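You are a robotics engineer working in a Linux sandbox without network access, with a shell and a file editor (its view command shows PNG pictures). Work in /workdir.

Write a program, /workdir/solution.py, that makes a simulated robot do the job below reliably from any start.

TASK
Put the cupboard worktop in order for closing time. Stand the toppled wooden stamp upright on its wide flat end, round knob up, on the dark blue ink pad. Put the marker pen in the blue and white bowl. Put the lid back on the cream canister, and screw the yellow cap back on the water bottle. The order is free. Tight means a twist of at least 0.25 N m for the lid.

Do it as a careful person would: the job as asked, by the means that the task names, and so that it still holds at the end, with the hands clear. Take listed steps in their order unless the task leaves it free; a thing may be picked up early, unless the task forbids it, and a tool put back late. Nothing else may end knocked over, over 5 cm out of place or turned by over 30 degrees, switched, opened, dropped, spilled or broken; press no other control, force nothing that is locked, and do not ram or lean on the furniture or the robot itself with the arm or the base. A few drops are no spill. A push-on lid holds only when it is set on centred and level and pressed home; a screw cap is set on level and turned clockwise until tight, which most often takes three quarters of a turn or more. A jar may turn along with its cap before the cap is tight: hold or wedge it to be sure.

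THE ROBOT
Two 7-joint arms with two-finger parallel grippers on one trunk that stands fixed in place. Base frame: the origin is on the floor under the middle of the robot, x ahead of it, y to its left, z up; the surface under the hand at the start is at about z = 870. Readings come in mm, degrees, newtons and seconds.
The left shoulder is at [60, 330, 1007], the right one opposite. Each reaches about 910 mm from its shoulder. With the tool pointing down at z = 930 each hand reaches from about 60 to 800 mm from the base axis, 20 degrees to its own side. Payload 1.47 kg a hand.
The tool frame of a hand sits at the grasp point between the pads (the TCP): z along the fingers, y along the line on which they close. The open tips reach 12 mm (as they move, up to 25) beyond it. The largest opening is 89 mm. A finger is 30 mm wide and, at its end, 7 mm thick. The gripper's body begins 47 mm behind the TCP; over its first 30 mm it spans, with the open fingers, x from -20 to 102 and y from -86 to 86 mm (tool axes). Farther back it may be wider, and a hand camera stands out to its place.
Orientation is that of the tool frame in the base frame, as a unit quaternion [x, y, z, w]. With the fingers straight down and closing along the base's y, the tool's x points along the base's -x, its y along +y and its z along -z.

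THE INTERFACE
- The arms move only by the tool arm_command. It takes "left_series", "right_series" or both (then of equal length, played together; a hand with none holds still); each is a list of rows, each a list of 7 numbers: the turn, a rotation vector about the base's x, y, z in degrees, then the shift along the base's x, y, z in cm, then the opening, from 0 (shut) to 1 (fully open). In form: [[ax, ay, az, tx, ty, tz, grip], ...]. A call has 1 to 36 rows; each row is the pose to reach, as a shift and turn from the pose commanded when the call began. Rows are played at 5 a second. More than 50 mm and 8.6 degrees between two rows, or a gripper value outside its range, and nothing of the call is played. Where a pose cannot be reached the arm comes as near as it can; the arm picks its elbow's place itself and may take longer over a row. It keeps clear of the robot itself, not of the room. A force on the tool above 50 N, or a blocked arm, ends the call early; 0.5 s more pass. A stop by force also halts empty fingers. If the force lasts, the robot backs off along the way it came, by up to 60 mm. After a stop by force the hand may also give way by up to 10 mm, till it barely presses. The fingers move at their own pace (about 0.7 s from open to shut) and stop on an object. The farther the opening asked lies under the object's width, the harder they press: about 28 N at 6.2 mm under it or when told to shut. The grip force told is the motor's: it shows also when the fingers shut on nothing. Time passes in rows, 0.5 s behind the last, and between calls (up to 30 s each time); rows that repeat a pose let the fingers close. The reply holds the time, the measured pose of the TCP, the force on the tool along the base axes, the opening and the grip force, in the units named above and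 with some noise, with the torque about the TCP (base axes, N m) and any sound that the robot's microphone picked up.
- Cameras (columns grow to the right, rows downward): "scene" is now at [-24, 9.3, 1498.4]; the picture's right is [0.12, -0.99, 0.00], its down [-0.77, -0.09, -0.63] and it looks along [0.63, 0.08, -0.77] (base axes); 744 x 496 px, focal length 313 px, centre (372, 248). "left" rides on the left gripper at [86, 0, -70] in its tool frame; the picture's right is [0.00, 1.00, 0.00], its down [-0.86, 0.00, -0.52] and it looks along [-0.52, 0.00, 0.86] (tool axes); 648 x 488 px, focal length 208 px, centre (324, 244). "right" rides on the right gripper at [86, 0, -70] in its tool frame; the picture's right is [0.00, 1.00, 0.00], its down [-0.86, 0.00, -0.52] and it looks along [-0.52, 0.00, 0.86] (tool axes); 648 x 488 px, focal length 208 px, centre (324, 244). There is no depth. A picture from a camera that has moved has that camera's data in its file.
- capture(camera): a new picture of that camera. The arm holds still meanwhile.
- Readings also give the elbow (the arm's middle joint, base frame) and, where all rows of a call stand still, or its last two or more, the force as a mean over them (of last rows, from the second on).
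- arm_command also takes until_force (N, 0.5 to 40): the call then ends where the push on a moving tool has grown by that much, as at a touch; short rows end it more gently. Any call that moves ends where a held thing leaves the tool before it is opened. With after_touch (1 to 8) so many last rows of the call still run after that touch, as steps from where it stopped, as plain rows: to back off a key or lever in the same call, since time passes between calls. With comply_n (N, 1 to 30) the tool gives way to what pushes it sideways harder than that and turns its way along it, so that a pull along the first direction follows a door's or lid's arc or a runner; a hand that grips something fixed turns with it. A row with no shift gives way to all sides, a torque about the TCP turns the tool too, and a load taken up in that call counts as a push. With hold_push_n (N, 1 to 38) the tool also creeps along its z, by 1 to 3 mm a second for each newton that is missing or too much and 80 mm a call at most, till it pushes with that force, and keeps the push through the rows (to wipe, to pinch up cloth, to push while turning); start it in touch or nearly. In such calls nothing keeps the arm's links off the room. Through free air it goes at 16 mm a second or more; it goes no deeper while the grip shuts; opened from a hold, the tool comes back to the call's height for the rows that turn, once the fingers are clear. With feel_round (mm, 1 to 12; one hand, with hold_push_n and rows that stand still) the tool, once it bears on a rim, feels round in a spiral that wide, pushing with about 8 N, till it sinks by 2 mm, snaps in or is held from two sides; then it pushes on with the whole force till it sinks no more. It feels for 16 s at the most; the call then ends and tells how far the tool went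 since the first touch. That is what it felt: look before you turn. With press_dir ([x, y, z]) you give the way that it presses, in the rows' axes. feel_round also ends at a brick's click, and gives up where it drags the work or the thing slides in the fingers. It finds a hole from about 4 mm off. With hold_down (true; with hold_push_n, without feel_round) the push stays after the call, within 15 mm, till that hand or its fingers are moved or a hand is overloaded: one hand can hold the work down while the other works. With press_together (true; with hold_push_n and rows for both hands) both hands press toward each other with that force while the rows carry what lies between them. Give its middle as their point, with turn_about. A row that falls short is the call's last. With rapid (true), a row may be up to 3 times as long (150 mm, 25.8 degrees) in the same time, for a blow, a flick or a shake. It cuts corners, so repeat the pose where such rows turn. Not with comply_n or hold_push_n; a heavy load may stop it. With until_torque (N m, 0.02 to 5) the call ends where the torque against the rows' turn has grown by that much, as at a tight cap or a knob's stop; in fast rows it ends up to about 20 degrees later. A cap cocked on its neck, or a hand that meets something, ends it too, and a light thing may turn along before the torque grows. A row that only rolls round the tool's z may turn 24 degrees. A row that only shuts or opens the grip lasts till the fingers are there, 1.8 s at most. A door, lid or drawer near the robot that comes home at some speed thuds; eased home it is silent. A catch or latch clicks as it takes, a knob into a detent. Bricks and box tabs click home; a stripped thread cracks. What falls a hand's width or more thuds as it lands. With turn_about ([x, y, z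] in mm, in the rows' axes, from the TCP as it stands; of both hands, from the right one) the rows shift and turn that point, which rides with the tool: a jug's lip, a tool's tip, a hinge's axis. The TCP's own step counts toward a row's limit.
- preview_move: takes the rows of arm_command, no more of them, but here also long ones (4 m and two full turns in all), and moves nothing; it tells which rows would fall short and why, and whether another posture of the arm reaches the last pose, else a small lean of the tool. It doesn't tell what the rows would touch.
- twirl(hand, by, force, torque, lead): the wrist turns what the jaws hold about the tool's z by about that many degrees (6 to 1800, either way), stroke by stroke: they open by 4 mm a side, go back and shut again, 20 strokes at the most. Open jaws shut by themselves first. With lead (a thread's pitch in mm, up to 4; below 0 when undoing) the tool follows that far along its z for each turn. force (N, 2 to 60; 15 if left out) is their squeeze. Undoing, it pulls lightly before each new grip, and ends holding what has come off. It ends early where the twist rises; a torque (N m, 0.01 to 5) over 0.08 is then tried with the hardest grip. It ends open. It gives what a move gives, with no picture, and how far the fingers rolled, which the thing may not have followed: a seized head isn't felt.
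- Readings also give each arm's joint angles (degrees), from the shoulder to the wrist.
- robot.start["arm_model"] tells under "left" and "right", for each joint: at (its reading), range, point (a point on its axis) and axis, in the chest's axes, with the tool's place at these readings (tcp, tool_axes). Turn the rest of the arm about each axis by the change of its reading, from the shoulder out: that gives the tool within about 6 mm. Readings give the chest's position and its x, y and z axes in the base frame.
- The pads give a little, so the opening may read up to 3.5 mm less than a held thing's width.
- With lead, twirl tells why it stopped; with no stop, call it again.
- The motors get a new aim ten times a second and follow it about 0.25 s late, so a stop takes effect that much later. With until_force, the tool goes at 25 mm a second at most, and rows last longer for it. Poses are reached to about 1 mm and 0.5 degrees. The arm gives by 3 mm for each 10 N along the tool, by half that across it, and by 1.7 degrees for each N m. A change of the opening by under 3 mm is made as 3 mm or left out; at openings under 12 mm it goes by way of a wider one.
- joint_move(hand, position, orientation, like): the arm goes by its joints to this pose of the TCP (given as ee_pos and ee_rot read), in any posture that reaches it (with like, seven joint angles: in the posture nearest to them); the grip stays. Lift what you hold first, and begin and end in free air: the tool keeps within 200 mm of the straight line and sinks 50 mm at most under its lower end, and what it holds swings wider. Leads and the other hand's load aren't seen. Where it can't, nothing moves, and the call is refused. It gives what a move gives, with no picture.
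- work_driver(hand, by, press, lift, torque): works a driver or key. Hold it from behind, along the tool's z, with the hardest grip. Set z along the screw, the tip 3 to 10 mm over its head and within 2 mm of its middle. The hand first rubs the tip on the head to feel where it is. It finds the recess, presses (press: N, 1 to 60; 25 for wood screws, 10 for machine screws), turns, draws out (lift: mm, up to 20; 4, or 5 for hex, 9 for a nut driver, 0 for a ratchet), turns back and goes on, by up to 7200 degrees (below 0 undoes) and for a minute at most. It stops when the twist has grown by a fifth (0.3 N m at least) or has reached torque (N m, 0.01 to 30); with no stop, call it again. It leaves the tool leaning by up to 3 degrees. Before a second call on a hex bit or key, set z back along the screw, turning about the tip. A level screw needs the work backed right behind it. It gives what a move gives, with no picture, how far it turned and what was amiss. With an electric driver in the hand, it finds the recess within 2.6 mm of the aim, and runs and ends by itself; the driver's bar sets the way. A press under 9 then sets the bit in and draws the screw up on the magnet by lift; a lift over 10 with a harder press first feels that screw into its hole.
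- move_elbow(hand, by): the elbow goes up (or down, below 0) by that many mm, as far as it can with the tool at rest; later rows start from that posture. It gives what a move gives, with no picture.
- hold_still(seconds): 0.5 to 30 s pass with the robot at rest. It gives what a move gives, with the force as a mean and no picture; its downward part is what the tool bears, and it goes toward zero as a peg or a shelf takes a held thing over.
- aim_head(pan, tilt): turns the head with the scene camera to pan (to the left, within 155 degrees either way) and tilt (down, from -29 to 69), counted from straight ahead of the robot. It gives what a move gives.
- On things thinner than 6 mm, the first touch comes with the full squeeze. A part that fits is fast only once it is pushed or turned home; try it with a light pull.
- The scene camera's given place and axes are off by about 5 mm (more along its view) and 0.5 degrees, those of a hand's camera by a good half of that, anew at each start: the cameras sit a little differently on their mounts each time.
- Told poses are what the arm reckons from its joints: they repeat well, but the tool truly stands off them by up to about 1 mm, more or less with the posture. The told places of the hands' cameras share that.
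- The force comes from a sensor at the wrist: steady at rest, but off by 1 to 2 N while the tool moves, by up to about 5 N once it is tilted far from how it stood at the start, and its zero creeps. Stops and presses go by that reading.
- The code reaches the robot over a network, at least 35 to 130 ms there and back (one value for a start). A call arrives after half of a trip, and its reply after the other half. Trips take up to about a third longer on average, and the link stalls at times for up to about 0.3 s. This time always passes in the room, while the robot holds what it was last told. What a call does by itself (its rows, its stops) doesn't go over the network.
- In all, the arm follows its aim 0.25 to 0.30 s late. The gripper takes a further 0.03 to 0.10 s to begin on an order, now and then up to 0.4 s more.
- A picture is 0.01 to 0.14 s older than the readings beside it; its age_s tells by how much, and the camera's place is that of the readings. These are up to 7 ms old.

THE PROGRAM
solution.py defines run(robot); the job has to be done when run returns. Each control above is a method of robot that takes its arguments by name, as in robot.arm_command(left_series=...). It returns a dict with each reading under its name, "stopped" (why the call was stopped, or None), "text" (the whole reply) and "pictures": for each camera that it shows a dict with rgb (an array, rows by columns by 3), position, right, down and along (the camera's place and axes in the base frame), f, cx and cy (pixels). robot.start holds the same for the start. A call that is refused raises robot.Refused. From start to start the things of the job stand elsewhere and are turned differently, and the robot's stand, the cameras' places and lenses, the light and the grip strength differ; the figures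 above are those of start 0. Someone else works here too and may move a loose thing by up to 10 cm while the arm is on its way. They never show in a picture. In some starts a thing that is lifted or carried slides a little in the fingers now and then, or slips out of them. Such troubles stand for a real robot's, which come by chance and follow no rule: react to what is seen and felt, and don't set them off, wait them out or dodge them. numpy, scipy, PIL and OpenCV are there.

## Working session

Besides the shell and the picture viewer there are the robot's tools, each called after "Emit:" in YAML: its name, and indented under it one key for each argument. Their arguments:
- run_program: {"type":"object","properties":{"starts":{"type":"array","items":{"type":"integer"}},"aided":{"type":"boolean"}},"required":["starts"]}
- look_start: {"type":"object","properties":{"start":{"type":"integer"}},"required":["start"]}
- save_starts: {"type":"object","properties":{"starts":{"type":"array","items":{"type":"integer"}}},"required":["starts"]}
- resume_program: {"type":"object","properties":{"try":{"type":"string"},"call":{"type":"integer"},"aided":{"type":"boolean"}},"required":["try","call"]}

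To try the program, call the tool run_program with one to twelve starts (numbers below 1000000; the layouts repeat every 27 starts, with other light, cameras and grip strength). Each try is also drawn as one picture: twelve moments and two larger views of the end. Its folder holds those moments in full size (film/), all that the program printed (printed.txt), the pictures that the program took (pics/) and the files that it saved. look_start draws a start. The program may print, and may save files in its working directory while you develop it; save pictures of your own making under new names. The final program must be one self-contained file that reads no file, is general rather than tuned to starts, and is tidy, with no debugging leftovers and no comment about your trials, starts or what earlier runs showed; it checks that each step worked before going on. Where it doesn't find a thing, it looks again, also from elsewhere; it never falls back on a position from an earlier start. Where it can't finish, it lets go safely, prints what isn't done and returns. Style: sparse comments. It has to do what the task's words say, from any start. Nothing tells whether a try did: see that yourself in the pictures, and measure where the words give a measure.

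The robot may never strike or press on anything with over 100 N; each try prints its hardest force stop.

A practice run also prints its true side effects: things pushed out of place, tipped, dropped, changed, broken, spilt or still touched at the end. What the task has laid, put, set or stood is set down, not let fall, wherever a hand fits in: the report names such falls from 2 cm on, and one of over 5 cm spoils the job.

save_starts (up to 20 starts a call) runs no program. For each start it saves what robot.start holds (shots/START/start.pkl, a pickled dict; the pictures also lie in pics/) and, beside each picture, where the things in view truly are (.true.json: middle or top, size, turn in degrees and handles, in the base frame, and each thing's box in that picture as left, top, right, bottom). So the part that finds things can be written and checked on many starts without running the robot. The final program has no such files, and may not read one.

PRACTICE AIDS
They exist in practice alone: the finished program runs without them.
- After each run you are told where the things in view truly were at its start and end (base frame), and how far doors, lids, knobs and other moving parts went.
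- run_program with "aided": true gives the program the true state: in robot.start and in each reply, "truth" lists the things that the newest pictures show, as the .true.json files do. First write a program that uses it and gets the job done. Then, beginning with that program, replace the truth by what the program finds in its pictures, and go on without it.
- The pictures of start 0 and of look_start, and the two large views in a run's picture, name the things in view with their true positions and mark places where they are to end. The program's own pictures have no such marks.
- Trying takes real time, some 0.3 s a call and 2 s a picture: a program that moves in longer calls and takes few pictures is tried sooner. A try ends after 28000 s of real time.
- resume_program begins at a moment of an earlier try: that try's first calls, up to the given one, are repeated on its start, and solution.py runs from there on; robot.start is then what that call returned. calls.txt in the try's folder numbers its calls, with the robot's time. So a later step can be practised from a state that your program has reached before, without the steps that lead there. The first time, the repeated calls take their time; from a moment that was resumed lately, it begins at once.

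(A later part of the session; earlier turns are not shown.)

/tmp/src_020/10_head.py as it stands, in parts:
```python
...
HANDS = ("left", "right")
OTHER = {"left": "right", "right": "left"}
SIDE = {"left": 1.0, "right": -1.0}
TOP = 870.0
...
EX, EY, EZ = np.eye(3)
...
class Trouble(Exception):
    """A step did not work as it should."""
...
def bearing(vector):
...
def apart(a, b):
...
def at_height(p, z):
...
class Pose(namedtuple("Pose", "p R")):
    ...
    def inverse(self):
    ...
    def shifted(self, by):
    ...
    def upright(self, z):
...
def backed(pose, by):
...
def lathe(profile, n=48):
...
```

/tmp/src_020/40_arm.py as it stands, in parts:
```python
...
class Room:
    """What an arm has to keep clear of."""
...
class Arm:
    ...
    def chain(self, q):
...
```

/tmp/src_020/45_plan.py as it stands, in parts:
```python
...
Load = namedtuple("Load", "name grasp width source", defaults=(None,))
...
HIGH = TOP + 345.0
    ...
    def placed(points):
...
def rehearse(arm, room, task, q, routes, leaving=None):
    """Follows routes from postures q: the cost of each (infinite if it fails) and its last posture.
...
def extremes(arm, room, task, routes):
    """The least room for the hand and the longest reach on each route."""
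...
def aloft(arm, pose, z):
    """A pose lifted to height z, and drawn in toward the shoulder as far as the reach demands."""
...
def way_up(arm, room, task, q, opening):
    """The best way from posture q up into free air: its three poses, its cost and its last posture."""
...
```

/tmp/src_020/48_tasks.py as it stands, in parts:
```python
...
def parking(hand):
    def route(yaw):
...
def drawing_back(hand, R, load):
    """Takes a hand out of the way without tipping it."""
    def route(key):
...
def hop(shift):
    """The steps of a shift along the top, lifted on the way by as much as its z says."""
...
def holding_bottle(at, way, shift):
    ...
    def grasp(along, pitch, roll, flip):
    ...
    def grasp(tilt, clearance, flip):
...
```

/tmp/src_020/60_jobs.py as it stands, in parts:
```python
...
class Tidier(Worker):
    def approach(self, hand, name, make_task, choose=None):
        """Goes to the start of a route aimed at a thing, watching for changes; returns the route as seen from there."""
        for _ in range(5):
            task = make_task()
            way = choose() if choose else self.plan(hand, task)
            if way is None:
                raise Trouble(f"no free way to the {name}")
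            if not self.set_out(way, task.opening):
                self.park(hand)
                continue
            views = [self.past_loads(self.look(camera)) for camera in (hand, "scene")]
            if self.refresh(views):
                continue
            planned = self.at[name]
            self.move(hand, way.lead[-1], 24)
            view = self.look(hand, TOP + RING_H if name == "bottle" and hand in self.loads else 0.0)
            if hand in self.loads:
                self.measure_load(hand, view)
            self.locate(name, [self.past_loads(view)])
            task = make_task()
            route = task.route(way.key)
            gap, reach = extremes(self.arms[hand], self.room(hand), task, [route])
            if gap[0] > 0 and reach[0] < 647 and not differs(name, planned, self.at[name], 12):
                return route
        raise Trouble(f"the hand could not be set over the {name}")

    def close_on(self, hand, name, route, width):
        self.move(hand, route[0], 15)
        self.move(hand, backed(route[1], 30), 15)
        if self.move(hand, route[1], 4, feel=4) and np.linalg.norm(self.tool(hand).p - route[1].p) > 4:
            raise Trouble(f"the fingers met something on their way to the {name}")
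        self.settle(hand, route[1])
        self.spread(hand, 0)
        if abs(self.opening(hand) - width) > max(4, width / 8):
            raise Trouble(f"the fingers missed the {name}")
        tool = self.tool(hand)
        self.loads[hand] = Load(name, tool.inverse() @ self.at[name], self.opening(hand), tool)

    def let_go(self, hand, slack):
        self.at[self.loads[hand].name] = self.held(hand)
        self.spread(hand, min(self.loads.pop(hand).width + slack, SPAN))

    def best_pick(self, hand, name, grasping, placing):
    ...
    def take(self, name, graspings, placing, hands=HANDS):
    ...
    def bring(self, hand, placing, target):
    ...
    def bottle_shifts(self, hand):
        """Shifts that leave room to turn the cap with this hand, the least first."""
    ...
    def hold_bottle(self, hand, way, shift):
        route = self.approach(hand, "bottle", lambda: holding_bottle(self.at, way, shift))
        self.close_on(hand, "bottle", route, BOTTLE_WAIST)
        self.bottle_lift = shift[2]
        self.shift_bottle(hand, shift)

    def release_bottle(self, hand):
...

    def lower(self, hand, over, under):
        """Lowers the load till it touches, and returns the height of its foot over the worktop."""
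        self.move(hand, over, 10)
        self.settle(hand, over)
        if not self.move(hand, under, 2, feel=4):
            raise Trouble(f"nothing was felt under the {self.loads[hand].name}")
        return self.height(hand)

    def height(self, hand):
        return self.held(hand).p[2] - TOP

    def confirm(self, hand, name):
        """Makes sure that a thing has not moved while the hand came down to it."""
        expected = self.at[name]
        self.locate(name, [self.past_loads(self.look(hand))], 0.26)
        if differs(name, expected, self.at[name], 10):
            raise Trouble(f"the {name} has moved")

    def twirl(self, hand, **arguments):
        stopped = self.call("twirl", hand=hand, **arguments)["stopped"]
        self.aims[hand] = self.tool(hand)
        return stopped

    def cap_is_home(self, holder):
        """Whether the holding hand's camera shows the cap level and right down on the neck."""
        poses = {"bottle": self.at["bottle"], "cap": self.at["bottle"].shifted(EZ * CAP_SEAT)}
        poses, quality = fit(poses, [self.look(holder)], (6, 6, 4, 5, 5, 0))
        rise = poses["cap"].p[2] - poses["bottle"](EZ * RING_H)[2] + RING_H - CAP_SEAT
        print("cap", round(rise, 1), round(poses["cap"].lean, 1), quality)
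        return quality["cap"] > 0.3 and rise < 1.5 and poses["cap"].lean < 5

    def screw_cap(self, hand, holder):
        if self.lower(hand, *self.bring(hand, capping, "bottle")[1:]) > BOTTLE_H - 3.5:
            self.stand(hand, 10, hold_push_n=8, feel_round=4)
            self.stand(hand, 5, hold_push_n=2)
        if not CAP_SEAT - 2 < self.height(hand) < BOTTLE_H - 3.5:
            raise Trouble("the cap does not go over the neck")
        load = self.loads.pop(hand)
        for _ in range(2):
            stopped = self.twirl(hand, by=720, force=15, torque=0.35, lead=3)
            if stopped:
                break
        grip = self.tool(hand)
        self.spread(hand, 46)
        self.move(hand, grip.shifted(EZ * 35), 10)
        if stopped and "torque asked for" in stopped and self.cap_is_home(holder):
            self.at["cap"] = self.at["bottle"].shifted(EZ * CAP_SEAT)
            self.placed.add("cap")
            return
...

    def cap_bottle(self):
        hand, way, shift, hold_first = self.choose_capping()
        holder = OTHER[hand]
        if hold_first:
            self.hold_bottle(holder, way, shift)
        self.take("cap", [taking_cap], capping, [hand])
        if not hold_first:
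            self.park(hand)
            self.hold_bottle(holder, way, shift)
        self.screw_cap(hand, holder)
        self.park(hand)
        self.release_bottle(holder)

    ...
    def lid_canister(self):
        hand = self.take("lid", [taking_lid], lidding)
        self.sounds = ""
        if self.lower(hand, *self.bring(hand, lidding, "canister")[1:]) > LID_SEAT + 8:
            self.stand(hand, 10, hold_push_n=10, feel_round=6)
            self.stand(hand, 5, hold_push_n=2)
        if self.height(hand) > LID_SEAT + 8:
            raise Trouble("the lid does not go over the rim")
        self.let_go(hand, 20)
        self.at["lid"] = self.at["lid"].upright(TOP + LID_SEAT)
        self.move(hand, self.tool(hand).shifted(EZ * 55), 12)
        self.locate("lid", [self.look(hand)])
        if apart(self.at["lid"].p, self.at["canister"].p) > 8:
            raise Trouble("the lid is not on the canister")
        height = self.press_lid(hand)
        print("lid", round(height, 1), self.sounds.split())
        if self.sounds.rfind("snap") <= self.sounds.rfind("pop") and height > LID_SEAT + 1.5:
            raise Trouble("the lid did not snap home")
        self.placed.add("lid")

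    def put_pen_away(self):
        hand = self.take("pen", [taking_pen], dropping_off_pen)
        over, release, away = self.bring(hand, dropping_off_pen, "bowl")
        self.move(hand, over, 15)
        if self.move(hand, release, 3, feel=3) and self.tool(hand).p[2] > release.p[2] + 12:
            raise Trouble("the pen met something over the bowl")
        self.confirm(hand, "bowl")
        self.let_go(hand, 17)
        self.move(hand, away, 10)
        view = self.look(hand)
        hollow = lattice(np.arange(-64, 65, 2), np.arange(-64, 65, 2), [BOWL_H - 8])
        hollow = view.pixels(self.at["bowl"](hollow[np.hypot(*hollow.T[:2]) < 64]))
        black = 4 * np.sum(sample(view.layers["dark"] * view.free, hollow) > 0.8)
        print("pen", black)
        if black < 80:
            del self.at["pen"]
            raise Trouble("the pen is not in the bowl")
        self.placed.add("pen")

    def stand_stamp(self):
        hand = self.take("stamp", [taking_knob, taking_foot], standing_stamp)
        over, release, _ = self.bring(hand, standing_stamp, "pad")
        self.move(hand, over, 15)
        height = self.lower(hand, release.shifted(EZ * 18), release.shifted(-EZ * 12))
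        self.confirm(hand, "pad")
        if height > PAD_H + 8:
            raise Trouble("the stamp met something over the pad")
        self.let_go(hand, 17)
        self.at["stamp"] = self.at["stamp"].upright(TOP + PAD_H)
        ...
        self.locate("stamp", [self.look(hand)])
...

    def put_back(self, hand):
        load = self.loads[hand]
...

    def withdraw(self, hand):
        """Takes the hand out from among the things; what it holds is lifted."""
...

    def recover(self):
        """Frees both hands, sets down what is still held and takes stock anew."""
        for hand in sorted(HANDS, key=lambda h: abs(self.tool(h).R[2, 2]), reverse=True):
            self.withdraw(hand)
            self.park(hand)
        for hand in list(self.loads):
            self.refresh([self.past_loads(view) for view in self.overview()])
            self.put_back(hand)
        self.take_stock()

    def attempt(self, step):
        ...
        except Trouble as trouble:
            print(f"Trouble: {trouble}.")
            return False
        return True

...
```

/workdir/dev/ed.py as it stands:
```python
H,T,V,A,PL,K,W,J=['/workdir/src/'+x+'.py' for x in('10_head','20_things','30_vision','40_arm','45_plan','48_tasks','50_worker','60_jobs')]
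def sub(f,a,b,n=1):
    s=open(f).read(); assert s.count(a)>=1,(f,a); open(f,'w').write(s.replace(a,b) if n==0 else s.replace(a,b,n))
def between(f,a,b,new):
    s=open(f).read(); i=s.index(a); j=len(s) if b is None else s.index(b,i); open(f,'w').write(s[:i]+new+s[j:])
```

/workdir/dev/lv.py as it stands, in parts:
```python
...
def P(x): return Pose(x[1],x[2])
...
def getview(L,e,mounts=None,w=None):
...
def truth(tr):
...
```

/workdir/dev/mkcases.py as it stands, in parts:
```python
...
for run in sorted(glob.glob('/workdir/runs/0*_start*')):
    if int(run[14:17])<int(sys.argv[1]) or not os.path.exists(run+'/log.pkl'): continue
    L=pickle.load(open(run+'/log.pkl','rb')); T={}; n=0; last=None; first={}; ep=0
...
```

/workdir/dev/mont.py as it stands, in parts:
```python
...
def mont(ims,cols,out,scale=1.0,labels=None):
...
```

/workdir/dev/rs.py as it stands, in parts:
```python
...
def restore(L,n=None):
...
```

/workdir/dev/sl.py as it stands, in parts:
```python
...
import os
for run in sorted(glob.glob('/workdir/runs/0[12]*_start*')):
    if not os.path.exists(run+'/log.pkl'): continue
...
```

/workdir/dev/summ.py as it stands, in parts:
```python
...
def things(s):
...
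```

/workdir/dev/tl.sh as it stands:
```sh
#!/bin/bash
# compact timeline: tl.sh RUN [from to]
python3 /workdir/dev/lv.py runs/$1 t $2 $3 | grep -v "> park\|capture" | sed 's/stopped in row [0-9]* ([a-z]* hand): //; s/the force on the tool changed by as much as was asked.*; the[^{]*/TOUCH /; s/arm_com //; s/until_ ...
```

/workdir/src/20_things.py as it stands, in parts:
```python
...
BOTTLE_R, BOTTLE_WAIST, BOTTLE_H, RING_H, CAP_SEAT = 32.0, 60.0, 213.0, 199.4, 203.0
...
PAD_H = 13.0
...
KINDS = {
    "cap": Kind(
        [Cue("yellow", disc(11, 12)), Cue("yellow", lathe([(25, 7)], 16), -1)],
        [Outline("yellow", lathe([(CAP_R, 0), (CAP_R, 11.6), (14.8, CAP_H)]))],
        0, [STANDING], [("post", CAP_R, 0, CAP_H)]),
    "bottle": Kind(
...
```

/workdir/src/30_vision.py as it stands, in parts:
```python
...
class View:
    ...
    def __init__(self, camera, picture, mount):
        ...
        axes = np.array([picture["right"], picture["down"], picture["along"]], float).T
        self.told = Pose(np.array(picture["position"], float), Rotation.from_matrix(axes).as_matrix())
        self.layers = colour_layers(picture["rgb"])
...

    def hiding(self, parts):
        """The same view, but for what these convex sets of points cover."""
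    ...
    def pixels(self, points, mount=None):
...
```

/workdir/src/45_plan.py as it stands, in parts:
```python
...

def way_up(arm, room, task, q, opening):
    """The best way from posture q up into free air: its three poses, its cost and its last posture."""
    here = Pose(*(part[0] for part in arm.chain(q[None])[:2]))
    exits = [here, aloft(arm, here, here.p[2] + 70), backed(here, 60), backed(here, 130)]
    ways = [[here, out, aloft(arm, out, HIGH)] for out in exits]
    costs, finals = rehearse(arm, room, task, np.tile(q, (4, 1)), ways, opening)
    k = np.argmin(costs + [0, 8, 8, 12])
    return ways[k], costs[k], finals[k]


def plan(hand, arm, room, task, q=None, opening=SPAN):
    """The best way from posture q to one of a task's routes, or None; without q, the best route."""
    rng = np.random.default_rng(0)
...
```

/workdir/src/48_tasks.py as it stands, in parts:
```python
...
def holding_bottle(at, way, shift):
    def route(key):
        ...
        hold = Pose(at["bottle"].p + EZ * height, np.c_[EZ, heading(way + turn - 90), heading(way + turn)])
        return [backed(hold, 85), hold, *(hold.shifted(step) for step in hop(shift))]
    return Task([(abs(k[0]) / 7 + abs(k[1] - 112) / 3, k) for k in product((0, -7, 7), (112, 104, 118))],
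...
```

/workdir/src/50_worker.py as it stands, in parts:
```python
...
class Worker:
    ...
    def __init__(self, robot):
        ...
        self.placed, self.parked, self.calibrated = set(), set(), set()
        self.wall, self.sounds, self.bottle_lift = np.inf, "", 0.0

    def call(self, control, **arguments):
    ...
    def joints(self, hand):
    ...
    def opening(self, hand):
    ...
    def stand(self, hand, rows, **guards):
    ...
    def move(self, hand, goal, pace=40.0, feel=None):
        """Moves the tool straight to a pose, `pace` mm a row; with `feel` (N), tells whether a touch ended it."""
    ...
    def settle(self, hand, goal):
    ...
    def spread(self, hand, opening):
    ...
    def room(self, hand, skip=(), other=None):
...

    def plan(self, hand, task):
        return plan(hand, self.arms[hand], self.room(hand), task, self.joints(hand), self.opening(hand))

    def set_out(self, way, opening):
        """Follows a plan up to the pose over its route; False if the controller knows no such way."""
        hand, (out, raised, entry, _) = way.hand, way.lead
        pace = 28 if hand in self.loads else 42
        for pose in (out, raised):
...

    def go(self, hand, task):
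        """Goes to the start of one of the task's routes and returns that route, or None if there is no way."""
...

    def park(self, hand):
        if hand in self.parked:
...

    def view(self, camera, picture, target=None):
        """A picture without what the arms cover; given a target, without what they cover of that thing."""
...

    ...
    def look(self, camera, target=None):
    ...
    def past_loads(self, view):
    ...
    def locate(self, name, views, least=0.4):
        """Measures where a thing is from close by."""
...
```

```bash
cd /workdir; cat > /tmp/e.py <<'E'
import sys; sys.path.insert(0,'/workdir/dev')
from ed import *
s=open(V).read().rstrip()+'\n\n\n'; open(V,'w').write(s)
between(PL,'def way_up(','def plan(','''def way_up(arm, room, task, q, opening):
    """The best way from posture q up into free air: its three poses, its cost and its last posture."""
    here = Pose(*(part[0] for part in arm.chain(q[None])[:2]))
    exits = [(0, here), (8, aloft(arm, here, here.p[2] + 70)), (8, backed(here, 60)), (12, backed(here, 130))]
    tries = list(product(exits, (0, 100, 200)))
    ways = [[here, out, aloft(arm, out, HIGH - less)] for (_, out), less in tries]
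    costs, finals = rehearse(arm, room, task, np.tile(q, (len(ways), 1)), ways, opening)
    k = np.argmin(costs + [extra + less / 2 for (extra, _), less in tries])
    return ways[k], costs[k], finals[k]


''')
sub(K,'''        return [backed(hold, 85), hold, *(hold.shifted(step) for step in hop(shift))]''','''        before = backed(hold, 85)
        return [before.shifted(EZ * 70), before, hold, *(hold.shifted(step) for step in hop(shift))]''')
between(W,'    def plan(self','    def set_out(','''    def plan(self, hand, task):
        # After setbacks the choice is varied, as the same way might fail in the same way.
        whims = np.random.default_rng(self.setbacks).uniform(0, 10 * min(self.setbacks, 3), len(task.options))
        task = task._replace(options=[(cost + whim, key) for (cost, key), whim in zip(task.options, whims)])
        return plan(hand, self.arms[hand], self.room(hand), task, self.joints(hand), self.opening(hand))

''')
sub(W,'self.wall, self.sounds, self.bottle_lift = np.inf, "", 0.0','self.wall, self.sounds, self.bottle_lift, self.setbacks = np.inf, "", 0.0, 0')
between(W,'    def park(self','    def view(','''    def lift(self, hand, by):
        tool = self.aims[hand] = self.tool(hand)
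        self.move(hand, aloft(self.arms[hand], tool, min(tool.p[2] + by, HIGH + 60)), 8, feel=12)

    def park(self, hand):
        for _ in range(6):
            load = self.loads.get(hand)
            if hand in self.parked or (not load and self.go(hand, parking(hand))):
                break
            if self.go(hand, drawing_back(hand, self.tool(hand).R, load)):
                if not load:
                    self.go(hand, parking(hand))
                break
            self.lift(hand, 50)
        else:
            raise Trouble(f"the {hand} arm has no free way back")
        self.parked.add(hand)

''')
sub(J,'view = self.look(hand, TOP + RING_H if name == "bottle" and hand in self.loads else 0.0)','view = self.look(hand, name)')
between(J,'    def close_on(','    def let_go(','''    def close_on(self, hand, name, route, width):
        (before, grasp), opening = route[:2], self.grips[hand]
        self.move(hand, before, 15)
        self.move(hand, backed(grasp, 30), 15)
        blocked = self.move(hand, grasp, 4, feel=4) and np.linalg.norm(self.tool(hand).p - grasp.p) > 4
        if not blocked:
            self.settle(hand, grasp)
            self.spread(hand, 0)
        if blocked or abs(self.opening(hand) - width) > max(4, width / 8):
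            self.spread(hand, opening)
            self.move(hand, before, 10)
            raise Trouble(f"the fingers did not get round the {name}")
        tool = self.tool(hand)
        self.loads[hand] = Load(name, tool.inverse() @ self.at[name], self.opening(hand), tool)

''')
sub(J,'''        route = self.approach(hand, "bottle", lambda: holding_bottle(self.at, way, shift))
        self.close_on(hand, "bottle", route, BOTTLE_WAIST)''','''        route = self.approach(hand, "bottle", lambda: holding_bottle(self.at, way, shift))
        self.close_on(hand, "bottle", route[1:], BOTTLE_WAIST)''')
between(J,'    def lower(','    def height(','''    def lower(self, hand, over, under):
        """Lowers the load till it touches, and returns the height of its foot over the worktop."""
        if not self.move(hand, over, 5, feel=5):
            self.settle(hand, over)
            if not self.move(hand, under, 2, feel=4):
                raise Trouble(f"nothing was felt under the {self.loads[hand].name}")
        return self.height(hand)

''')
between(J,'    def confirm(','    def cap_bottle(','''    def twirl(self, hand, **arguments):
        reply = self.call("twirl", hand=hand, **arguments)
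        self.aims[hand] = self.tool(hand)
        return reply["stopped"] or "", reply.get("fingers rolled", 0.0)

    def screw_cap(self, hand):
        if self.lower(hand, *self.bring(hand, capping, "bottle")[1:]) > BOTTLE_H - 3.5:
            self.stand(hand, 10, hold_push_n=8, feel_round=4)
            self.stand(hand, 5, hold_push_n=2)
        if not CAP_SEAT - 2 < self.height(hand) < BOTTLE_H - 3.5:
            raise Trouble("the cap does not go over the neck")
        load = self.loads.pop(hand)
        stopped, rolled = self.twirl(hand, by=900, force=15, torque=0.35, lead=3)
        print("cap", stopped, rolled)
        # A cap that is cocked on the thread jams long before it is down.
        if "torque asked for" in stopped and rolled > 150:
            self.at["cap"] = self.at["bottle"].shifted(EZ * CAP_SEAT)
            self.placed.add("cap")
        else:
            self.twirl(hand, by=-900, force=25, lead=-3)
            self.spread(hand, 0)
            if self.opening(hand) > load.width - 4:
                self.loads[hand] = load
        if hand not in self.loads:
            self.spread(hand, 46)
            self.lift(hand, 35)
        if "cap" not in self.placed:
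            raise Trouble("the cap did not screw down tight")

''')
sub(J,'self.screw_cap(hand, holder)','self.screw_cap(hand)')
sub(J,'self.locate("lid", [self.look(hand)])','self.locate("lid", [self.look(hand, "lid")])')
sub(J,'''        self.confirm(hand, "bowl")
''','''        bowl = self.at["bowl"]
        self.locate("bowl", [self.past_loads(self.look(hand, "bowl"))], 0.26)
        if apart(bowl.p, self.at["bowl"].p) > 14:
            raise Trouble("the bowl has moved")
''')
between(J,'    def stand_stamp(','    def put_back(','''    def stamp_stands(self):
        foot = self.at["pad"].inverse() @ self.at["stamp"]
        print("stamp", foot.p, foot.lean)
        return foot.lean < 12 and np.hypot(*foot.p[:2]) < 18

    def stand_stamp(self):
        if not self.stamp_stands():
            hand = self.take("stamp", [taking_knob, taking_foot], standing_stamp)
            over, release, _ = self.bring(hand, standing_stamp, "pad")
            self.move(hand, over, 15)
            if self.lower(hand, release.shifted(EZ * 10), release.shifted(-EZ * 22)) > PAD_H + 14:
                raise Trouble("the stamp met something over the pad")
            self.let_go(hand, 17)
            self.at["stamp"] = self.at["stamp"].upright(TOP + PAD_H)
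            self.move(hand, backed(self.tool(hand), 60), 8)
            view = self.look(hand, "stamp")
            self.locate("stamp", [view])
            self.locate("pad", [view.hiding([self.at["stamp"](o.points) for o in KINDS["stamp"].outlines])], 0.26)
            if not self.stamp_stands():
                raise Trouble("the stamp does not stand on the pad")
        self.placed.add("stamp")

''')
between(J,'    def withdraw(','        for hand in list(self.loads):','''    def recover(self):
        """Frees both hands, sets down what is still held and takes stock anew."""
        for hand in sorted(HANDS, key=lambda h: abs(self.tool(h).R[2, 2]), reverse=True):
            if hand in self.loads and self.loads[hand].name == "bottle":
                self.release_bottle(hand)
            elif hand in self.loads and hand not in self.parked:
                self.lift(hand, 40)
            self.park(hand)
''')
sub(J,'''            print(f"Trouble: {trouble}.")
''','''            print(f"Trouble: {trouble}.")
            self.setbacks += 1
''')
E
python3 /tmp/e.py; sed -n '/    def tidy/,$p' src/60_jobs.py; cat dev/pp.sh; dev/tl.sh 020_start12 | head -40; cat runs/020_start12/printed.txt
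```

```text
    def tidy(self):
        jobs = {"cap": self.cap_bottle, "lid": self.lid_canister, "pen": self.put_pen_away, "stamp": self.stand_stamp}
        well = self.attempt(self.get_ready)
        for name in [name for repeats in (2, 2, 1) for name in jobs for _ in range(repeats)]:
            if not well and not any(self.attempt(self.recover) for _ in range(3)):
                return
            well = True
            if name not in self.placed and name in self.at and HOMES[name] in self.at:
                well = self.attempt(jobs[name]) and self.attempt(lambda: self.refresh(self.overview()))
        if not well:
            self.attempt(self.recover)


def run(robot):
    tidier = Tidier(robot)
    tidier.tidy()
    for name, home in HOMES.items():
        if name not in tidier.placed:
            print(f"Not done: the {name} is not on or in the {home}.")
#!/bin/bash
export OMP_NUM_THREADS=1 OPENBLAS_NUM_THREADS=1; cd /workdir
(python3 dev/pt.py $1 $(seq 0 13) > /tmp/a.txt 2>&1 &  python3 dev/pt.py $1 $(seq 14 26) > /tmp/b.txt 2>&1; wait); cat /tmp/a.txt /tmp/b.txt
   > get_ready
  1 t   3.9 [cpu 3] aim_hea   
   > take_stock
  2 t   8.6 joint_m l [420.3 420.2 1270.2] F[-0.9 0.9 -0.1] op88.7   
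  3 t   9.5 l [420.3 420.0 1270.3] F[-0.9 1.0 -0.1] op88.7   
  4 t  10.6 r [369.2 -129.4 1215.1] F[0.2 0.2 0.1] op88.7   
  5 t  15.7 joint_m r [419.5 -419.7 1270.4] F[0.3 -0.2 -0.8] op88.7   
  6 t  16.6 r [419.6 -420.0 1269.9] F[0.8 -0.5 -0.8] op88.7   
 10 t  22.2 [cpu 3] l [415.1 139.7 1271.1] F[0.0 0.0 0.0] op88.7   
 11 t  23.7 l [424.1 135.2 1224.6] F[-0.2 0.0 0.0] op88.7   
 13 t  25.4 l [414.5 139.6 1269.7] F[-0.4 -0.1 0.0] op88.7   
 14 t  27.9 l [419.9 420.4 1270.4] F[-0.8 0.8 0.0] op88.7   
 15 t  30.6 r [415.3 -139.7 1269.8] F[0.3 0.1 -0.3] op88.7   
 16 t  31.9 r [424.0 -135.3 1224.4] F[0.5 0.1 -0.1] op88.7   
 18 t  33.4 r [415.1 -140.0 1270.0] F[0.1 0.0 0.1] op88.7   
 19 t  35.9 r [419.7 -420.9 1269.8] F[0.5 -0.2 -0.9] op88.7   
       canister [ 381.7 -113.9  937.5] err [-0.3  0.1  0.5]
       bowl [756.4  65.1 904. ] err [4.4 1.1 0. ]
       lid [ 621.1 -122.1  892. ] err [1.1 0.9 0. ]
       pad [512.2 150.8 876.5] err [1.2 0.8 0.5]
       roll [536. 330. 896.] err [-8.  0.  0.]
       spray [ 716.5  250.  1005. ] err [-3.5  2.   0. ]
       cap [400.8  77.6 876.6] err [0.8 0.6 0.6]
       bottle [633.4 266.4 976.5] err [-1.6  3.4  0.5]
       stamp [419.8 315.9 886. ] err [0.8 0.9 0. ]
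       pen [406.8  -6.8 879. ] err [1.8 0.2 0. ]
       {'scene': [-1.78 3.1 -6.13 -0.2 -0.12 -0.15] 'left': [0.93 -1.29 -2.2 -0.02 -0.02 -0.12] 'right': [0.17 1.91 0.77 -0.11 0.01 0.16]}
   > cap_bottle
   > choose_capping
      TROUBLE choose_capping the hands cannot get at the bottle together
      TROUBLE cap_bottle the hands cannot get at the bottle together
   > recover
   > take_stock
 23 t  49.4 l [414.6 139.9 1269.7] F[0.0 0.1 0.2] op88.7   
 24 t  50.7 l [423.9 135.6 1224.3] F[-0.2 0.1 0.2] op88.7   
 26 t  52.3 l [414.7 141.1 1269.8] F[0.0 0.0 -0.2] op88.7   
 27 t  54.8 l [419.2 420.5 1270.3] F[-0.8 0.7 0.2] op88.7   
 28 t  57.5 r [415.2 -138.9 1270.6] F[0.4 0.2 -0.5] op88.7   
 29 t  58.8 r [424.7 -134.6 1224.2] F[0.2 0.3 -0.2] op88.7   
 31 t  60.4 r [415.3 -138.2 1269.9] F[0.1 0.4 0.0] op88.7   
Trouble: the hands cannot get at the bottle together.
Trouble: no free way to the bottle.
lid 120.6 ['snap']
pen 324
stamp 16.665727890515655 [ 1.84761846 -0.34267814 13.        ] 8.537736462515939e-07
Trouble: the hands cannot get at the bottle together.
Trouble: the hands cannot get at the bottle together.
Trouble: the hands cannot get at the bottle together.
Not done: the cap is not on or in the bottle.
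```

```bash
cd /workdir; python3 dev/lv.py runs/020_start12 p 6 11 16; cp /tmp/m.png /tmp/m1.png; python3 - <<'E'
import sys; sys.path.insert(0,'/workdir/dev')
from summ import things
for s in (12,11):
  for k,t in things(s).items(): print(s,k,t['centre'],t.get('size'),t.get('yaw'))
E
```

```text
12 rubber stamp [419.0, 315.0, 886.0] [62.0, 32.0, 78.0] 100.0
12 ink pad [511.0, 150.0, 876.0] [100.0, 70.0, 13.0] -167.0
12 water bottle [635.0, 263.0, 976.0] [64.0, 64.0, 213.0] -113.0
12 canister [382.0, -114.0, 937.0] [106.0, 106.0, 135.0] 111.0
12 marker pen [405.0, -7.0, 879.0] [135.0, 20.0, 18.0] -168.0
12 cereal bowl [752.0, 64.0, 904.0] [150.0, 148.0, 68.0] 69.0
12 cap [400.0, 77.0, 876.0] [32.0, 32.0, 13.0] 90.0
12 sev crumb [364.0, 344.0, 872.0] [11.0, 4.0, 4.0] 168.0
12 lid [620.0, -123.0, 892.0] [112.0, 112.0, 44.0] 90.0
12 sev crumb[369.0, 368.0, 872.0] [369.0, 368.0, 872.0] [15.0, 4.0, 4.0] 180.0
12 sev crumb[393.0, 370.0, 872.0] [393.0, 370.0, 872.0] [17.0, 4.0, 4.0] 149.0
12 sev crumb[370.0, 393.0, 872.0] [370.0, 393.0, 872.0] [16.0, 4.0, 4.0] -114.0
12 spray bottle trigger [720.0, 284.0, 1095.0] None None
12 roll of bin bags [544.0, 330.0, 896.0] [190.0, 50.0, 53.0] 90.0
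12 sev crumb[366.0, 417.0, 872.0] [366.0, 417.0, 872.0] [12.0, 4.0, 4.0] 147.0
11 rubber stamp [398.0, 257.0, 886.0] [62.0, 32.0, 78.0] 142.0
11 ink pad [395.0, 185.0, 876.0] [100.0, 70.0, 13.0] -159.0
11 water bottle [511.0, -27.0, 976.0] [64.0, 64.0, 213.0] 25.0
11 canister [477.0, -393.0, 937.0] [106.0, 106.0, 135.0] -82.0
11 marker pen [350.0, -159.0, 879.0] [135.0, 20.0, 18.0] -65.0
11 cereal bowl [735.0, -190.0, 904.0] [150.0, 148.0, 68.0] -87.0
11 cap [350.0, -17.0, 876.0] [32.0, 32.0, 13.0] 90.0
11 spray bottle trigger [670.0, 190.0, 1095.0] None None
11 roll of bin bags [494.0, 230.0, 896.0] [190.0, 50.0, 53.0] 90.0Traceback (most recent call last):
  File "/workdir/dev/lv.py", line 69, in <module>
    else: pictures(L,ix,1.0 if 0<len(ix)<=4 else 0.7,2 if 0<len(ix)<=4 else 3,mode=='r')
          ~~~~~~~~^^^^^^^^^^^^^^^^^^^^^^^^^^^^^^^^^^^^^^^^^^^^^^^^^^^^^^^^^^^^^^^^^^^^^^
  File "/workdir/dev/lv.py", line 65, in pictures
    mont(ims,min(cols,len(ims)),'/tmp/m.png',scale,tags)
    ~~~~^^^^^^^^^^^^^^^^^^^^^^^^^^^^^^^^^^^^^^^^^^^^^^^^
  File "/workdir/dev/mont.py", line 4, in mont
    h=max(i.shape[0] for i in ims);w=max(i.shape[1] for i in ims)
ValueError: max() iterable argument is empty
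```

View /tmp/m1.png

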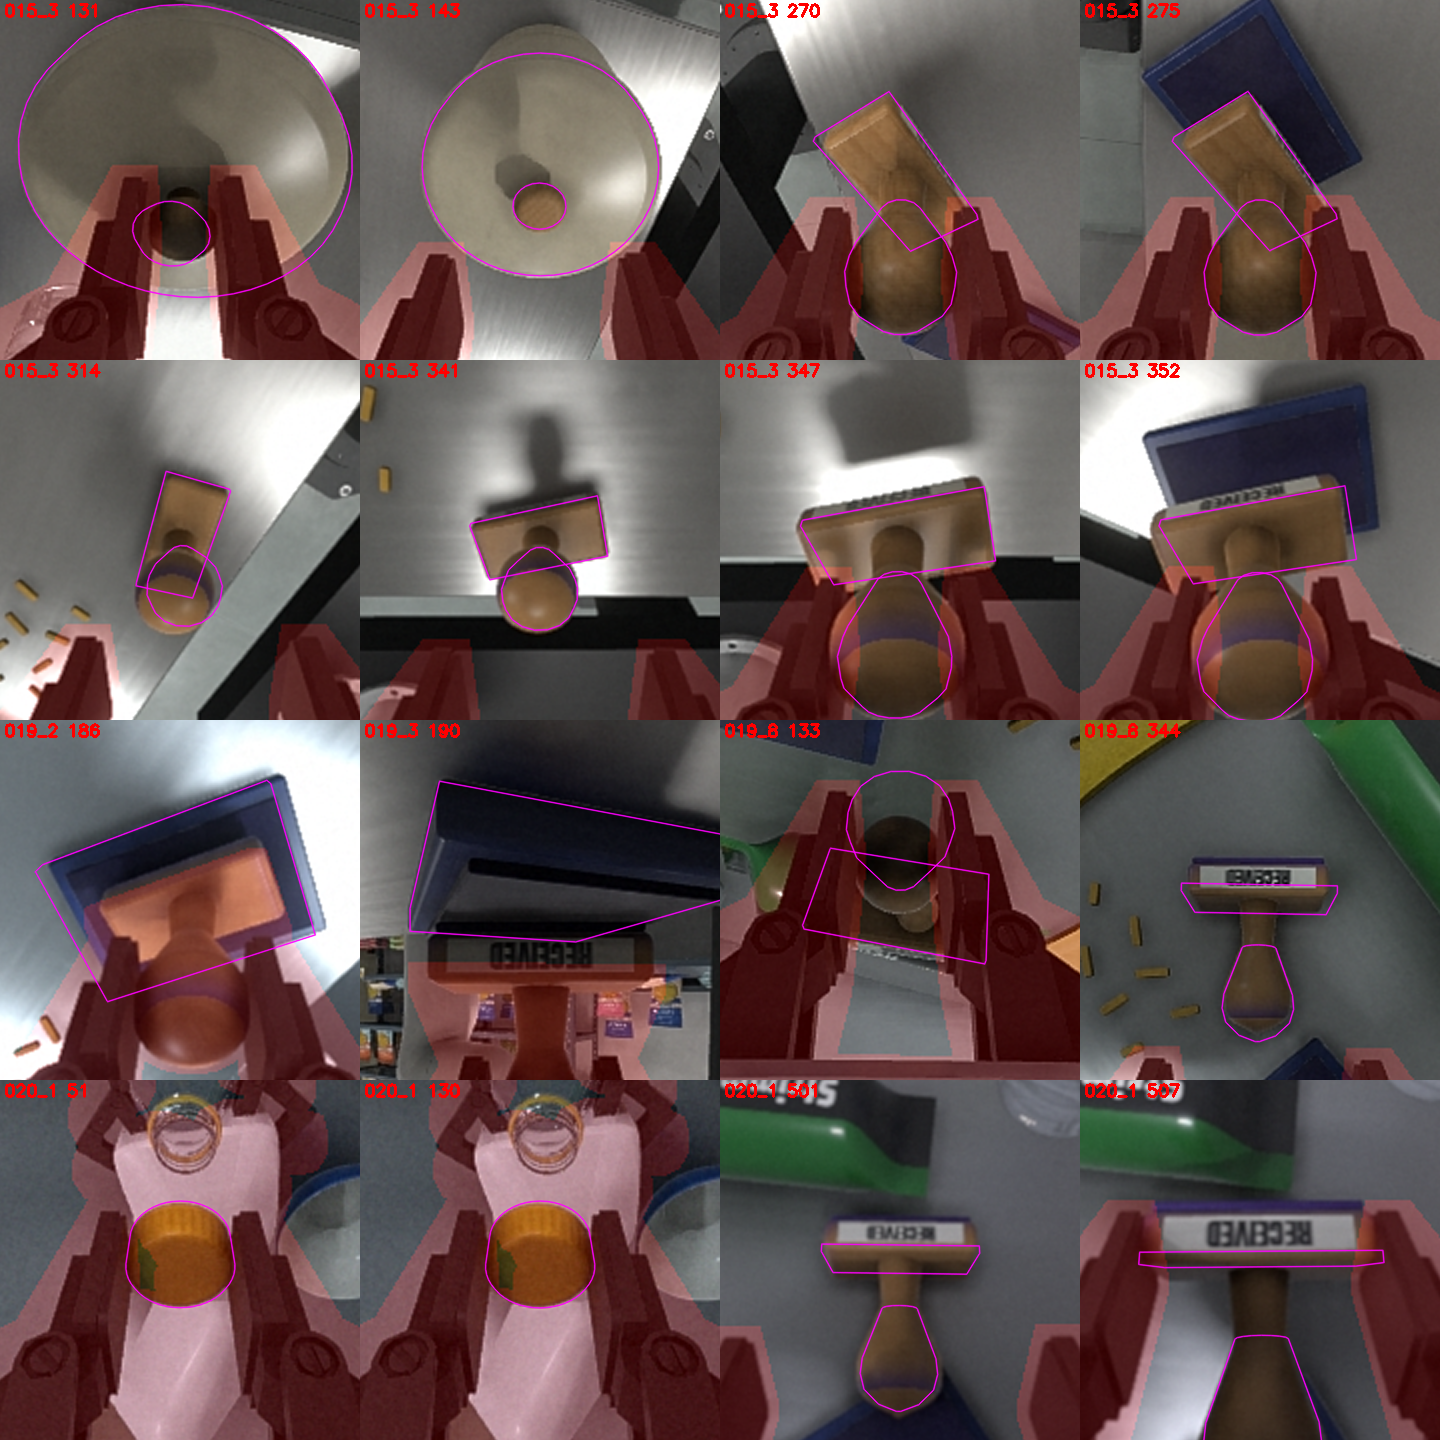

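```bash
cd /workdir; python3 dev/lv.py runs/020_start12 p 7 12; cp /tmp/m.png /tmp/m1.png;  python3 dev/lv.py runs/020_start11 p 6 11; python3 -c "
import cv2,numpy as np
a=cv2.imread('/tmp/m1.png');b=cv2.imread('/tmp/m.png');cv2.imwrite('/tmp/m1.png',np.vstack([a,b]))"
```

```text
(no output)
```

View /tmp/m1.png

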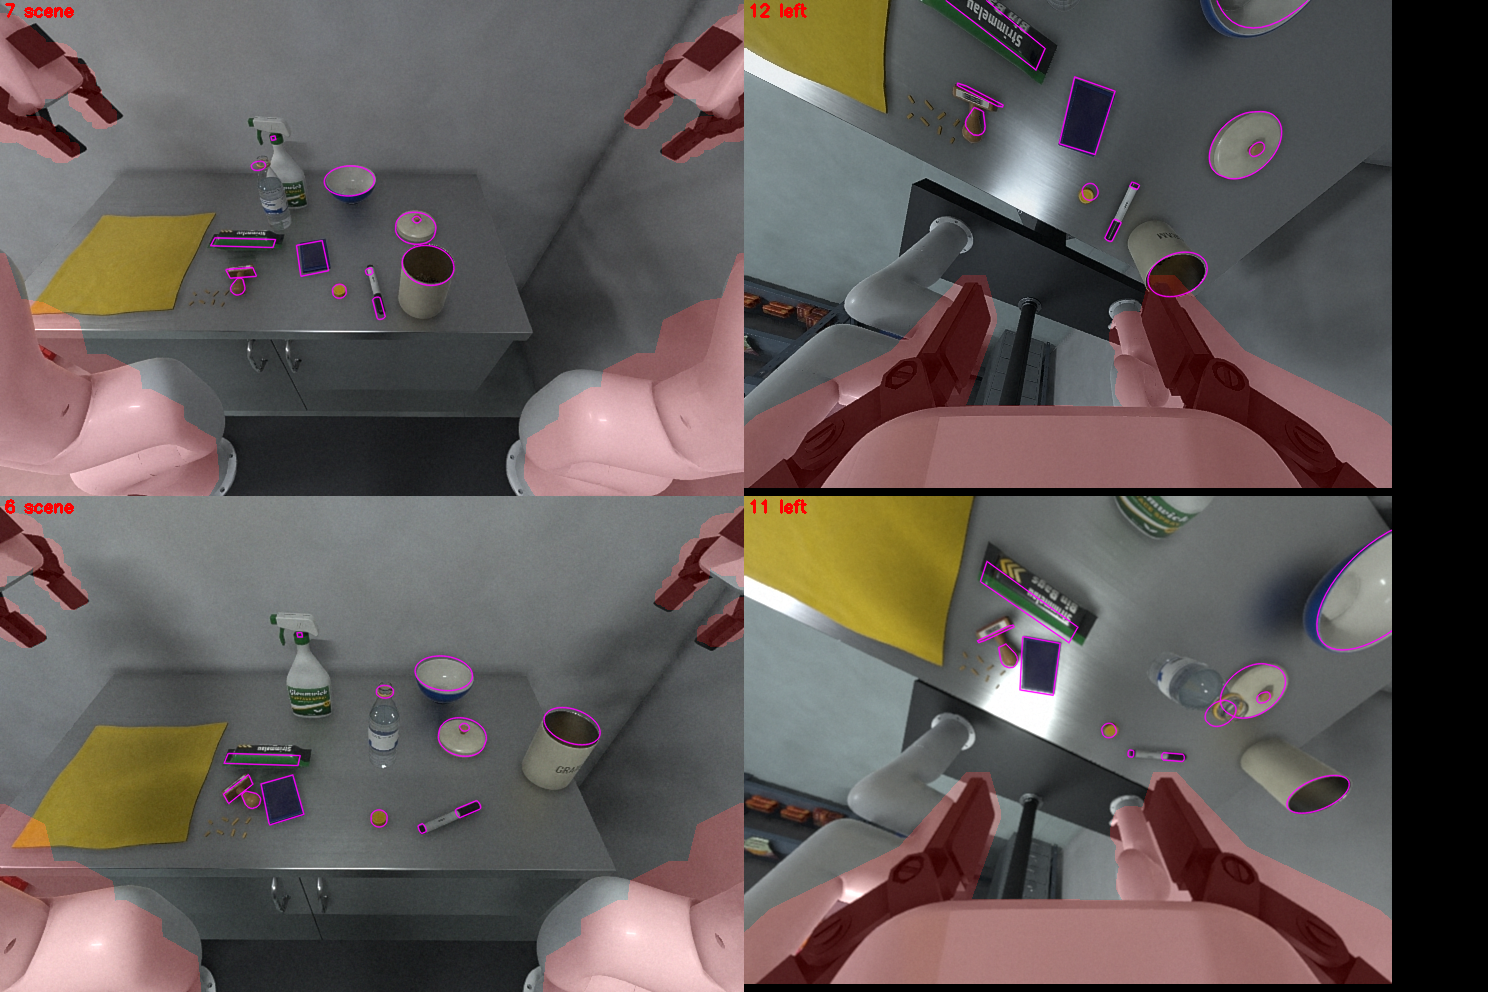

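```bash
cd /workdir; cat > /tmp/d.py <<'E'
import sys; sys.path.insert(0,'/workdir/dev')
from rs import *
L=load('runs/020_start12'); w,e=restore(L,19); w.at={k:P(v) for k,v in [x for x in L if x['kind']=='out' and x['fn']=='get_ready'][0]['at'].items()}; w.wall=831
for hand in HANDS:
    ss=list(w.bottle_shifts(hand)); print(hand,[s.astype(int).tolist() for s in ss])
    h=OTHER[hand]
    for shift in ss[:1]+ss[-3:]:
      for way in np.arange(-20, 141, 20) * SIDE[hand]:
        task=holding_bottle(w.at,way,shift); routes=[task.route(k) for _,k in task.options]
        gap,reach=extremes(w.arms[h],w.room(h),task,routes); g2,_=extremes(w.arms[h],w.room(h),task,[r[:3] for r in routes])
        if g2.max()>0 and reach.min()<650:
            p=w.plan(h,task); print(shift,way,'gap %.1f %.1f reach %.0f'%(gap.max(),g2.max(),reach.min()),p and round(p.cost))
E
python3 /tmp/d.py
```

```text
left []
right []
```

```bash
cd /workdir; cat >> /tmp/d.py <<'E'
room=Room(w.at); b=w.at['bottle']; print({k:(v.p,round(bearing(v.R[:,0]))) for k,v in w.at.items()})
for lift in (4,22,66): print(lift,[(n,Room({n:p}).gap(b.p[None]+EZ*(lift+40),43).round(1),Room({n:p}).gap(b.p+lathe([(BOTTLE_R,lift)],12),2).min().round(1)) for n,p in w.at.items() if n in('spray','roll')])
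import json
for f in sorted(glob.glob('/workdir/shots/*/pics/*scene*.true.json'))[:6]:
    for t in json.load(open(f))['things'] if isinstance(json.load(open(f)),dict) else json.load(open(f)):
        if 'spray' in t['name']: print(t)
E
python3 /tmp/d.py; python3 dev/vt.py spray,roll | tail -30
```

```text
left []
right []
{'canister': (array([ 381.7, -113.9,  870. ]), 0), 'bowl': (array([756.4,  65.1, 870. ]), 0), 'lid': (array([ 621.1, -122.1,  870. ]), 0), 'pad': (array([512.2, 150.8, 870. ]), 13), 'roll': (array([536., 330., 870.]), 94), 'spray': (array([716.5, 250. , 870. ]), 110), 'cap': (array([400.8,  77.6, 870. ]), 0), 'bottle': (array([633.4, 266.4, 870. ]), 0), 'stamp': (array([458.2, 322.7, 886. ]), -80), 'pen': (array([406.8,  -6.8, 879. ]), -168)}
4 [('roll', array([21.1]), np.float64(30.2)), ('spray', array([-2.1]), np.float64(7.4))]
22 [('roll', array([21.3]), np.float64(30.2)), ('spray', array([-2.1]), np.float64(7.4))]
66 [('roll', array([38.3]), np.float64(31.7)), ('spray', array([-2.1]), np.float64(7.4))]
{'name': 'spray bottle trigger', 'centre': [588.0, 157.0, 1095.0], 'handles': [[588.0, 164.0, 1090.0]], 'moves': 'turns', 'axis': [-1.0, 0.0, 0.0], 'pivot': [588.0, 153.0, 1118.0], 'now': -0.0, 'shut_open': [0.0, 20.0]}
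{'name': 'spray bottle', 'centre': [588.0, 121.0, 1005.0], 'size': [111.0, 58.0, 270.0], 'yaw': -90.0, 'tilt': 0, 'foot_top_z': [870.0, 1140.0], 'box': [339, 150, 380, 225]}
{'name': 'spray bottle trigger', 'centre': [670.0, 107.0, 1095.0], 'handles': [[670.0, 114.0, 1090.0]], 'moves': 'turns', 'axis': [-1.0, 0.0, 0.0], 'pivot': [670.0, 103.0, 1118.0], 'now': -0.0, 'shut_open': [0.0, 20.0]}
{'name': 'spray bottle', 'centre': [670.0, 71.0, 1005.0], 'size': [111.0, 58.0, 270.0], 'yaw': -90.0, 'tilt': 0, 'foot_top_z': [870.0, 1140.0], 'box': [299, 146, 338, 232]}
{'name': 'spray bottle trigger', 'centre': [670.0, 190.0, 1095.0], 'handles': [[670.0, 197.0, 1090.0]], 'moves': 'turns', 'axis': [-1.0, 0.0, 0.0], 'pivot': [670.0, 186.0, 1118.0], 'now': -0.0, 'shut_open': [0.0, 20.0]}
{'name': 'spray bottle trigger', 'centre': [720.0, 284.0, 1095.0], 'handles': [[720.0, 291.0, 1090.0]], 'moves': 'turns', 'axis': [-1.0, 0.0, 0.0], 'pivot': [720.0, 280.0, 1118.0], 'now': -0.0, 'shut_open': [0.0, 20.0]}
{'name': 'spray bottle trigger', 'centre': [720.0, 192.0, 1095.0], 'handles': [[720.0, 199.0, 1090.0]], 'moves': 'turns', 'axis': [-1.0, 0.0, 0.0], 'pivot': [720.0, 188.0, 1118.0], 'now': -0.0, 'shut_open': [0.0, 20.0]}
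0 spray err 4 -13 [585.  118.5 870. ] [588.0, 121.0, 1005.0] 0.89 [[38.2 83.6 97.3]]
2 spray err 8 -15 [582.  65. 870.] [587.0, 71.0, 1005.0] 0.67 [[ 0.  74.3 61.7]]
3 spray err 4 20 [716.5 -30.  870. ] [720.0, -32.0, 1005.0] 0.81 [[72.7  nan 56.3]]
7 roll err 15 2 [485.5 268.  870. ] [494.0, 280.0, 896.0] 0.77 [[69.4 44.8 52.7]]
8 spray err 17 15 [660.5 110.  870. ] [674.0, 121.0, 1005.0] 0.71 [[17.9  nan 77.7]]
10 spray err 21 8 [649.  71. 870.] [670.0, 71.0, 1005.0] 0.75 [[21.5  nan 85.3]]
14 spray err 18 2 [652.  213.5 870. ] [670.0, 213.0, 1005.0] 0.66 [[ 3.9  nan 88.2]]
14 roll err 22 2 [475.5 268.5 870. ] [494.0, 280.0, 896.0] 0.69 [[73.5 20.4 32.9]]
16 spray err 23 4 [649. 183. 870.] [670.0, 192.0, 1005.0] 0.76 [[73.5  nan 35.1]]
17 spray err 24 -6 [646.5  47.  870. ] [670.0, 41.0, 1005.0] 0.57 [[ 0. nan 86.]]
17 roll err 22 2 [477.  265.5 870. ] [494.0, 280.0, 896.0] 0.69 [[73.6 20.5 33.9]]
18 spray err 25 10 [646.5 163.  870. ] [670.0, 171.0, 1005.0] 0.84 [[84.   nan 52.8]]
19 roll err 14 0 [437.5 268.  870. ] [444.0, 280.0, 896.0] 0.66 [[66.6  1.9 52.1]]
20 spray err 16 -28 [657.5 173.  870. ] [673.0, 171.0, 1005.0] 0.55 [[ 0.   nan 78.5]]
20 roll err 20 2 [527.5 318.5 870. ] [544.0, 330.0, 896.0] 0.7 [[70.  19.1 39.9]]
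22 spray err 25 -4 [645.  129.5 870. ] [670.0, 130.0, 1005.0] 0.73 [[19.   nan 83.3]]
23 spray err 18 54 [696.5 167.  870. ] [714.0, 171.0, 1005.0] 0.44 [[ 0.   nan 51.6]]
25 spray err 28 -7 [692.5 153.5 870. ] [720.0, 153.0, 1005.0] 0.46 [[ 0.   nan 56.3]]
28 spray (no truth) [349. 213. 870.] 0.0
29 spray err 15 7 [573.5  65.  870. ] [587.0, 71.0, 1005.0] 0.97 [[99.2 85.3 90.3]]
30 spray err 13 20 [710.5 -23.  870. ] [720.0, -32.0, 1005.0] 0.87 [[91.1  nan 53.5]]
30 roll err 13 0 [533.  223.5 870. ] [544.0, 230.0, 896.0] 0.72 [[79.1 39.5 20.2]]
32 spray err 12 -80 [659. 239. 870.] [670.0, 235.0, 1005.0] 0.66 [[ 0.  72.5 57.4]]
37 spray err 6 15 [666.   66.5 870. ] [670.0, 71.0, 1005.0] 0.84 [[73.4  nan 65.9]]
39 spray (no truth) [698. 236. 870.] 0.32
spray     t 0.06 err,yaw,score,q: min [0. 0. 0. 0.] med [ 0.8  0.  63.7  0. ] max [27.5 79.5 96.8  0. ]
roll      t 0.16 err,yaw,score,q: min [ 0.   0.  58.9  0. ] med [ 5.2  0.  72.2  0. ] max [22.3  2.2 83.   0. ]
```

```bash
cd /workdir; cat > dev/ortho.py <<'E'
from rs import *
import os
name=sys.argv[1]; cand=[]
for run in sorted(glob.glob('/workdir/runs/0[12]*_start*')):
    if int(run[14:17])<15 or not os.path.exists(run+'/log.pkl'): continue
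    L=pickle.load(open(run+'/log.pkl','rb')); n=0
    for e in L:
        if e['kind']!='call': continue
        n+=1; T=truth(e['reply'].get('truth'))
        if e['pics'] and name in T:
            cam,pic=next(iter(e['pics'].items())); c=np.array(T[name]['centre']); d=np.array(pic['position'])-c; b=T[name]['box']
            if b[0]>3 and b[1]>3 and b[2]<640 and b[3]<380: cand.append((np.linalg.norm(d),d/np.linalg.norm(d),run,n))
def best(dirn,k=1):
    return sorted(cand,key=lambda x:x[0]/300+3*np.arccos(min(1,x[1]@dirn)))[:k]
ims=[];tags=[]
for dirn in ([-EX,-EY,EY,EZ] if name=='spray' else [EZ,-EX,-EY]):
    for dist,d,run,n in best(dirn):
        L=pickle.load(open(run+'/log.pkl','rb')); w,e=restore(L,n); v,w=getview(L,e,None,w); t=truth(e['reply']['truth'])[name]; c=at_height(t['centre'],TOP)
        S=2.5; u,z=np.meshgrid(np.arange(-110,110,1/S)*(0.7 if name=='spray' else 1),np.arange(285,-15,-1/S) if name=='spray' else np.arange(70,-70,-1/S))
        if name=='spray': u,z=np.meshgrid(np.arange(-75,75,1/S),np.arange(285,-15,-1/S))
        if dirn[2]: pts=c+u[...,None]*EY+(z-(135 if name=='spray' else 0))[...,None]*EX+EZ*(225 if name=='spray' else 26)
        else: pts=c+u[...,None]*(EY if dirn[0] else EX)+z[...,None]*EZ
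        uv=np.nan_to_num(v.pixels(pts)).astype(np.float32)-.5; im=cv2.remap(v.rgb,uv[...,0],uv[...,1],cv2.INTER_CUBIC)
        for k in range(-100,290,20):
            r=np.argmin(np.abs(z[:,0]-k)); q=np.argmin(np.abs(u[0]-k))
            if abs(z[r,0]-k)<1: im[r,::6]=(255,0,0); cv2.putText(im,str(k),(0,r),0,.35,(255,255,0))
            if abs(u[0,q]-k)<1: im[::6,q]=(255,0,0) if k else (0,255,255)
        ims.append(im); tags.append(f'{int(dist)} {np.round(d,1)}')
mont(ims,4 if name=='spray' else 3,f'/tmp/{name}.png',1.0,tags)
E
python3 dev/ortho.py spray; python3 dev/ortho.py roll
```

```text
Traceback (most recent call last):
  File "/workdir/dev/ortho.py", line 11, in <module>
    cam,pic=next(iter(e['pics'].items())); c=np.array(T[name]['centre']); d=np.array(pic['position'])-c; b=T[name]['box']
                                                                                                           ~~~~~~~^^^^^^^
KeyError: 'box'
Traceback (most recent call last):
  File "/workdir/dev/ortho.py", line 11, in <module>
    cam,pic=next(iter(e['pics'].items())); c=np.array(T[name]['centre']); d=np.array(pic['position'])-c; b=T[name]['box']
                                                                                                           ~~~~~~~^^^^^^^
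KeyError: 'box'
```

View /tmp/spray.png

```text
The path /tmp/spray.png does not exist. Please provide a valid path.
```

View /tmp/roll.png

```text
The path /tmp/roll.png does not exist. Please provide a valid path.
```

```bash
cd /workdir; python3 - <<'E'
s=open('dev/ortho.py').read()
s=s.replace("; b=T[name]['box']","; A=np.array([pic['right'],pic['down'],pic['along']]); l=(c+np.array([[0,0,1],[0,0,-1]])*(130 if name=='spray' else 20)-pic['position'])@A.T; uv=pic['f']*l[:,:2]/l[:,2:]+[pic['cx'],pic['cy']]; b=[*(uv.min(0)-30),*(uv.max(0)+30)] if l[:,2].min()>20 else [0]*4")
open('dev/ortho.py','w').write(s)
E
python3 dev/ortho.py spray; python3 dev/ortho.py roll
```

```text
(no output)
```

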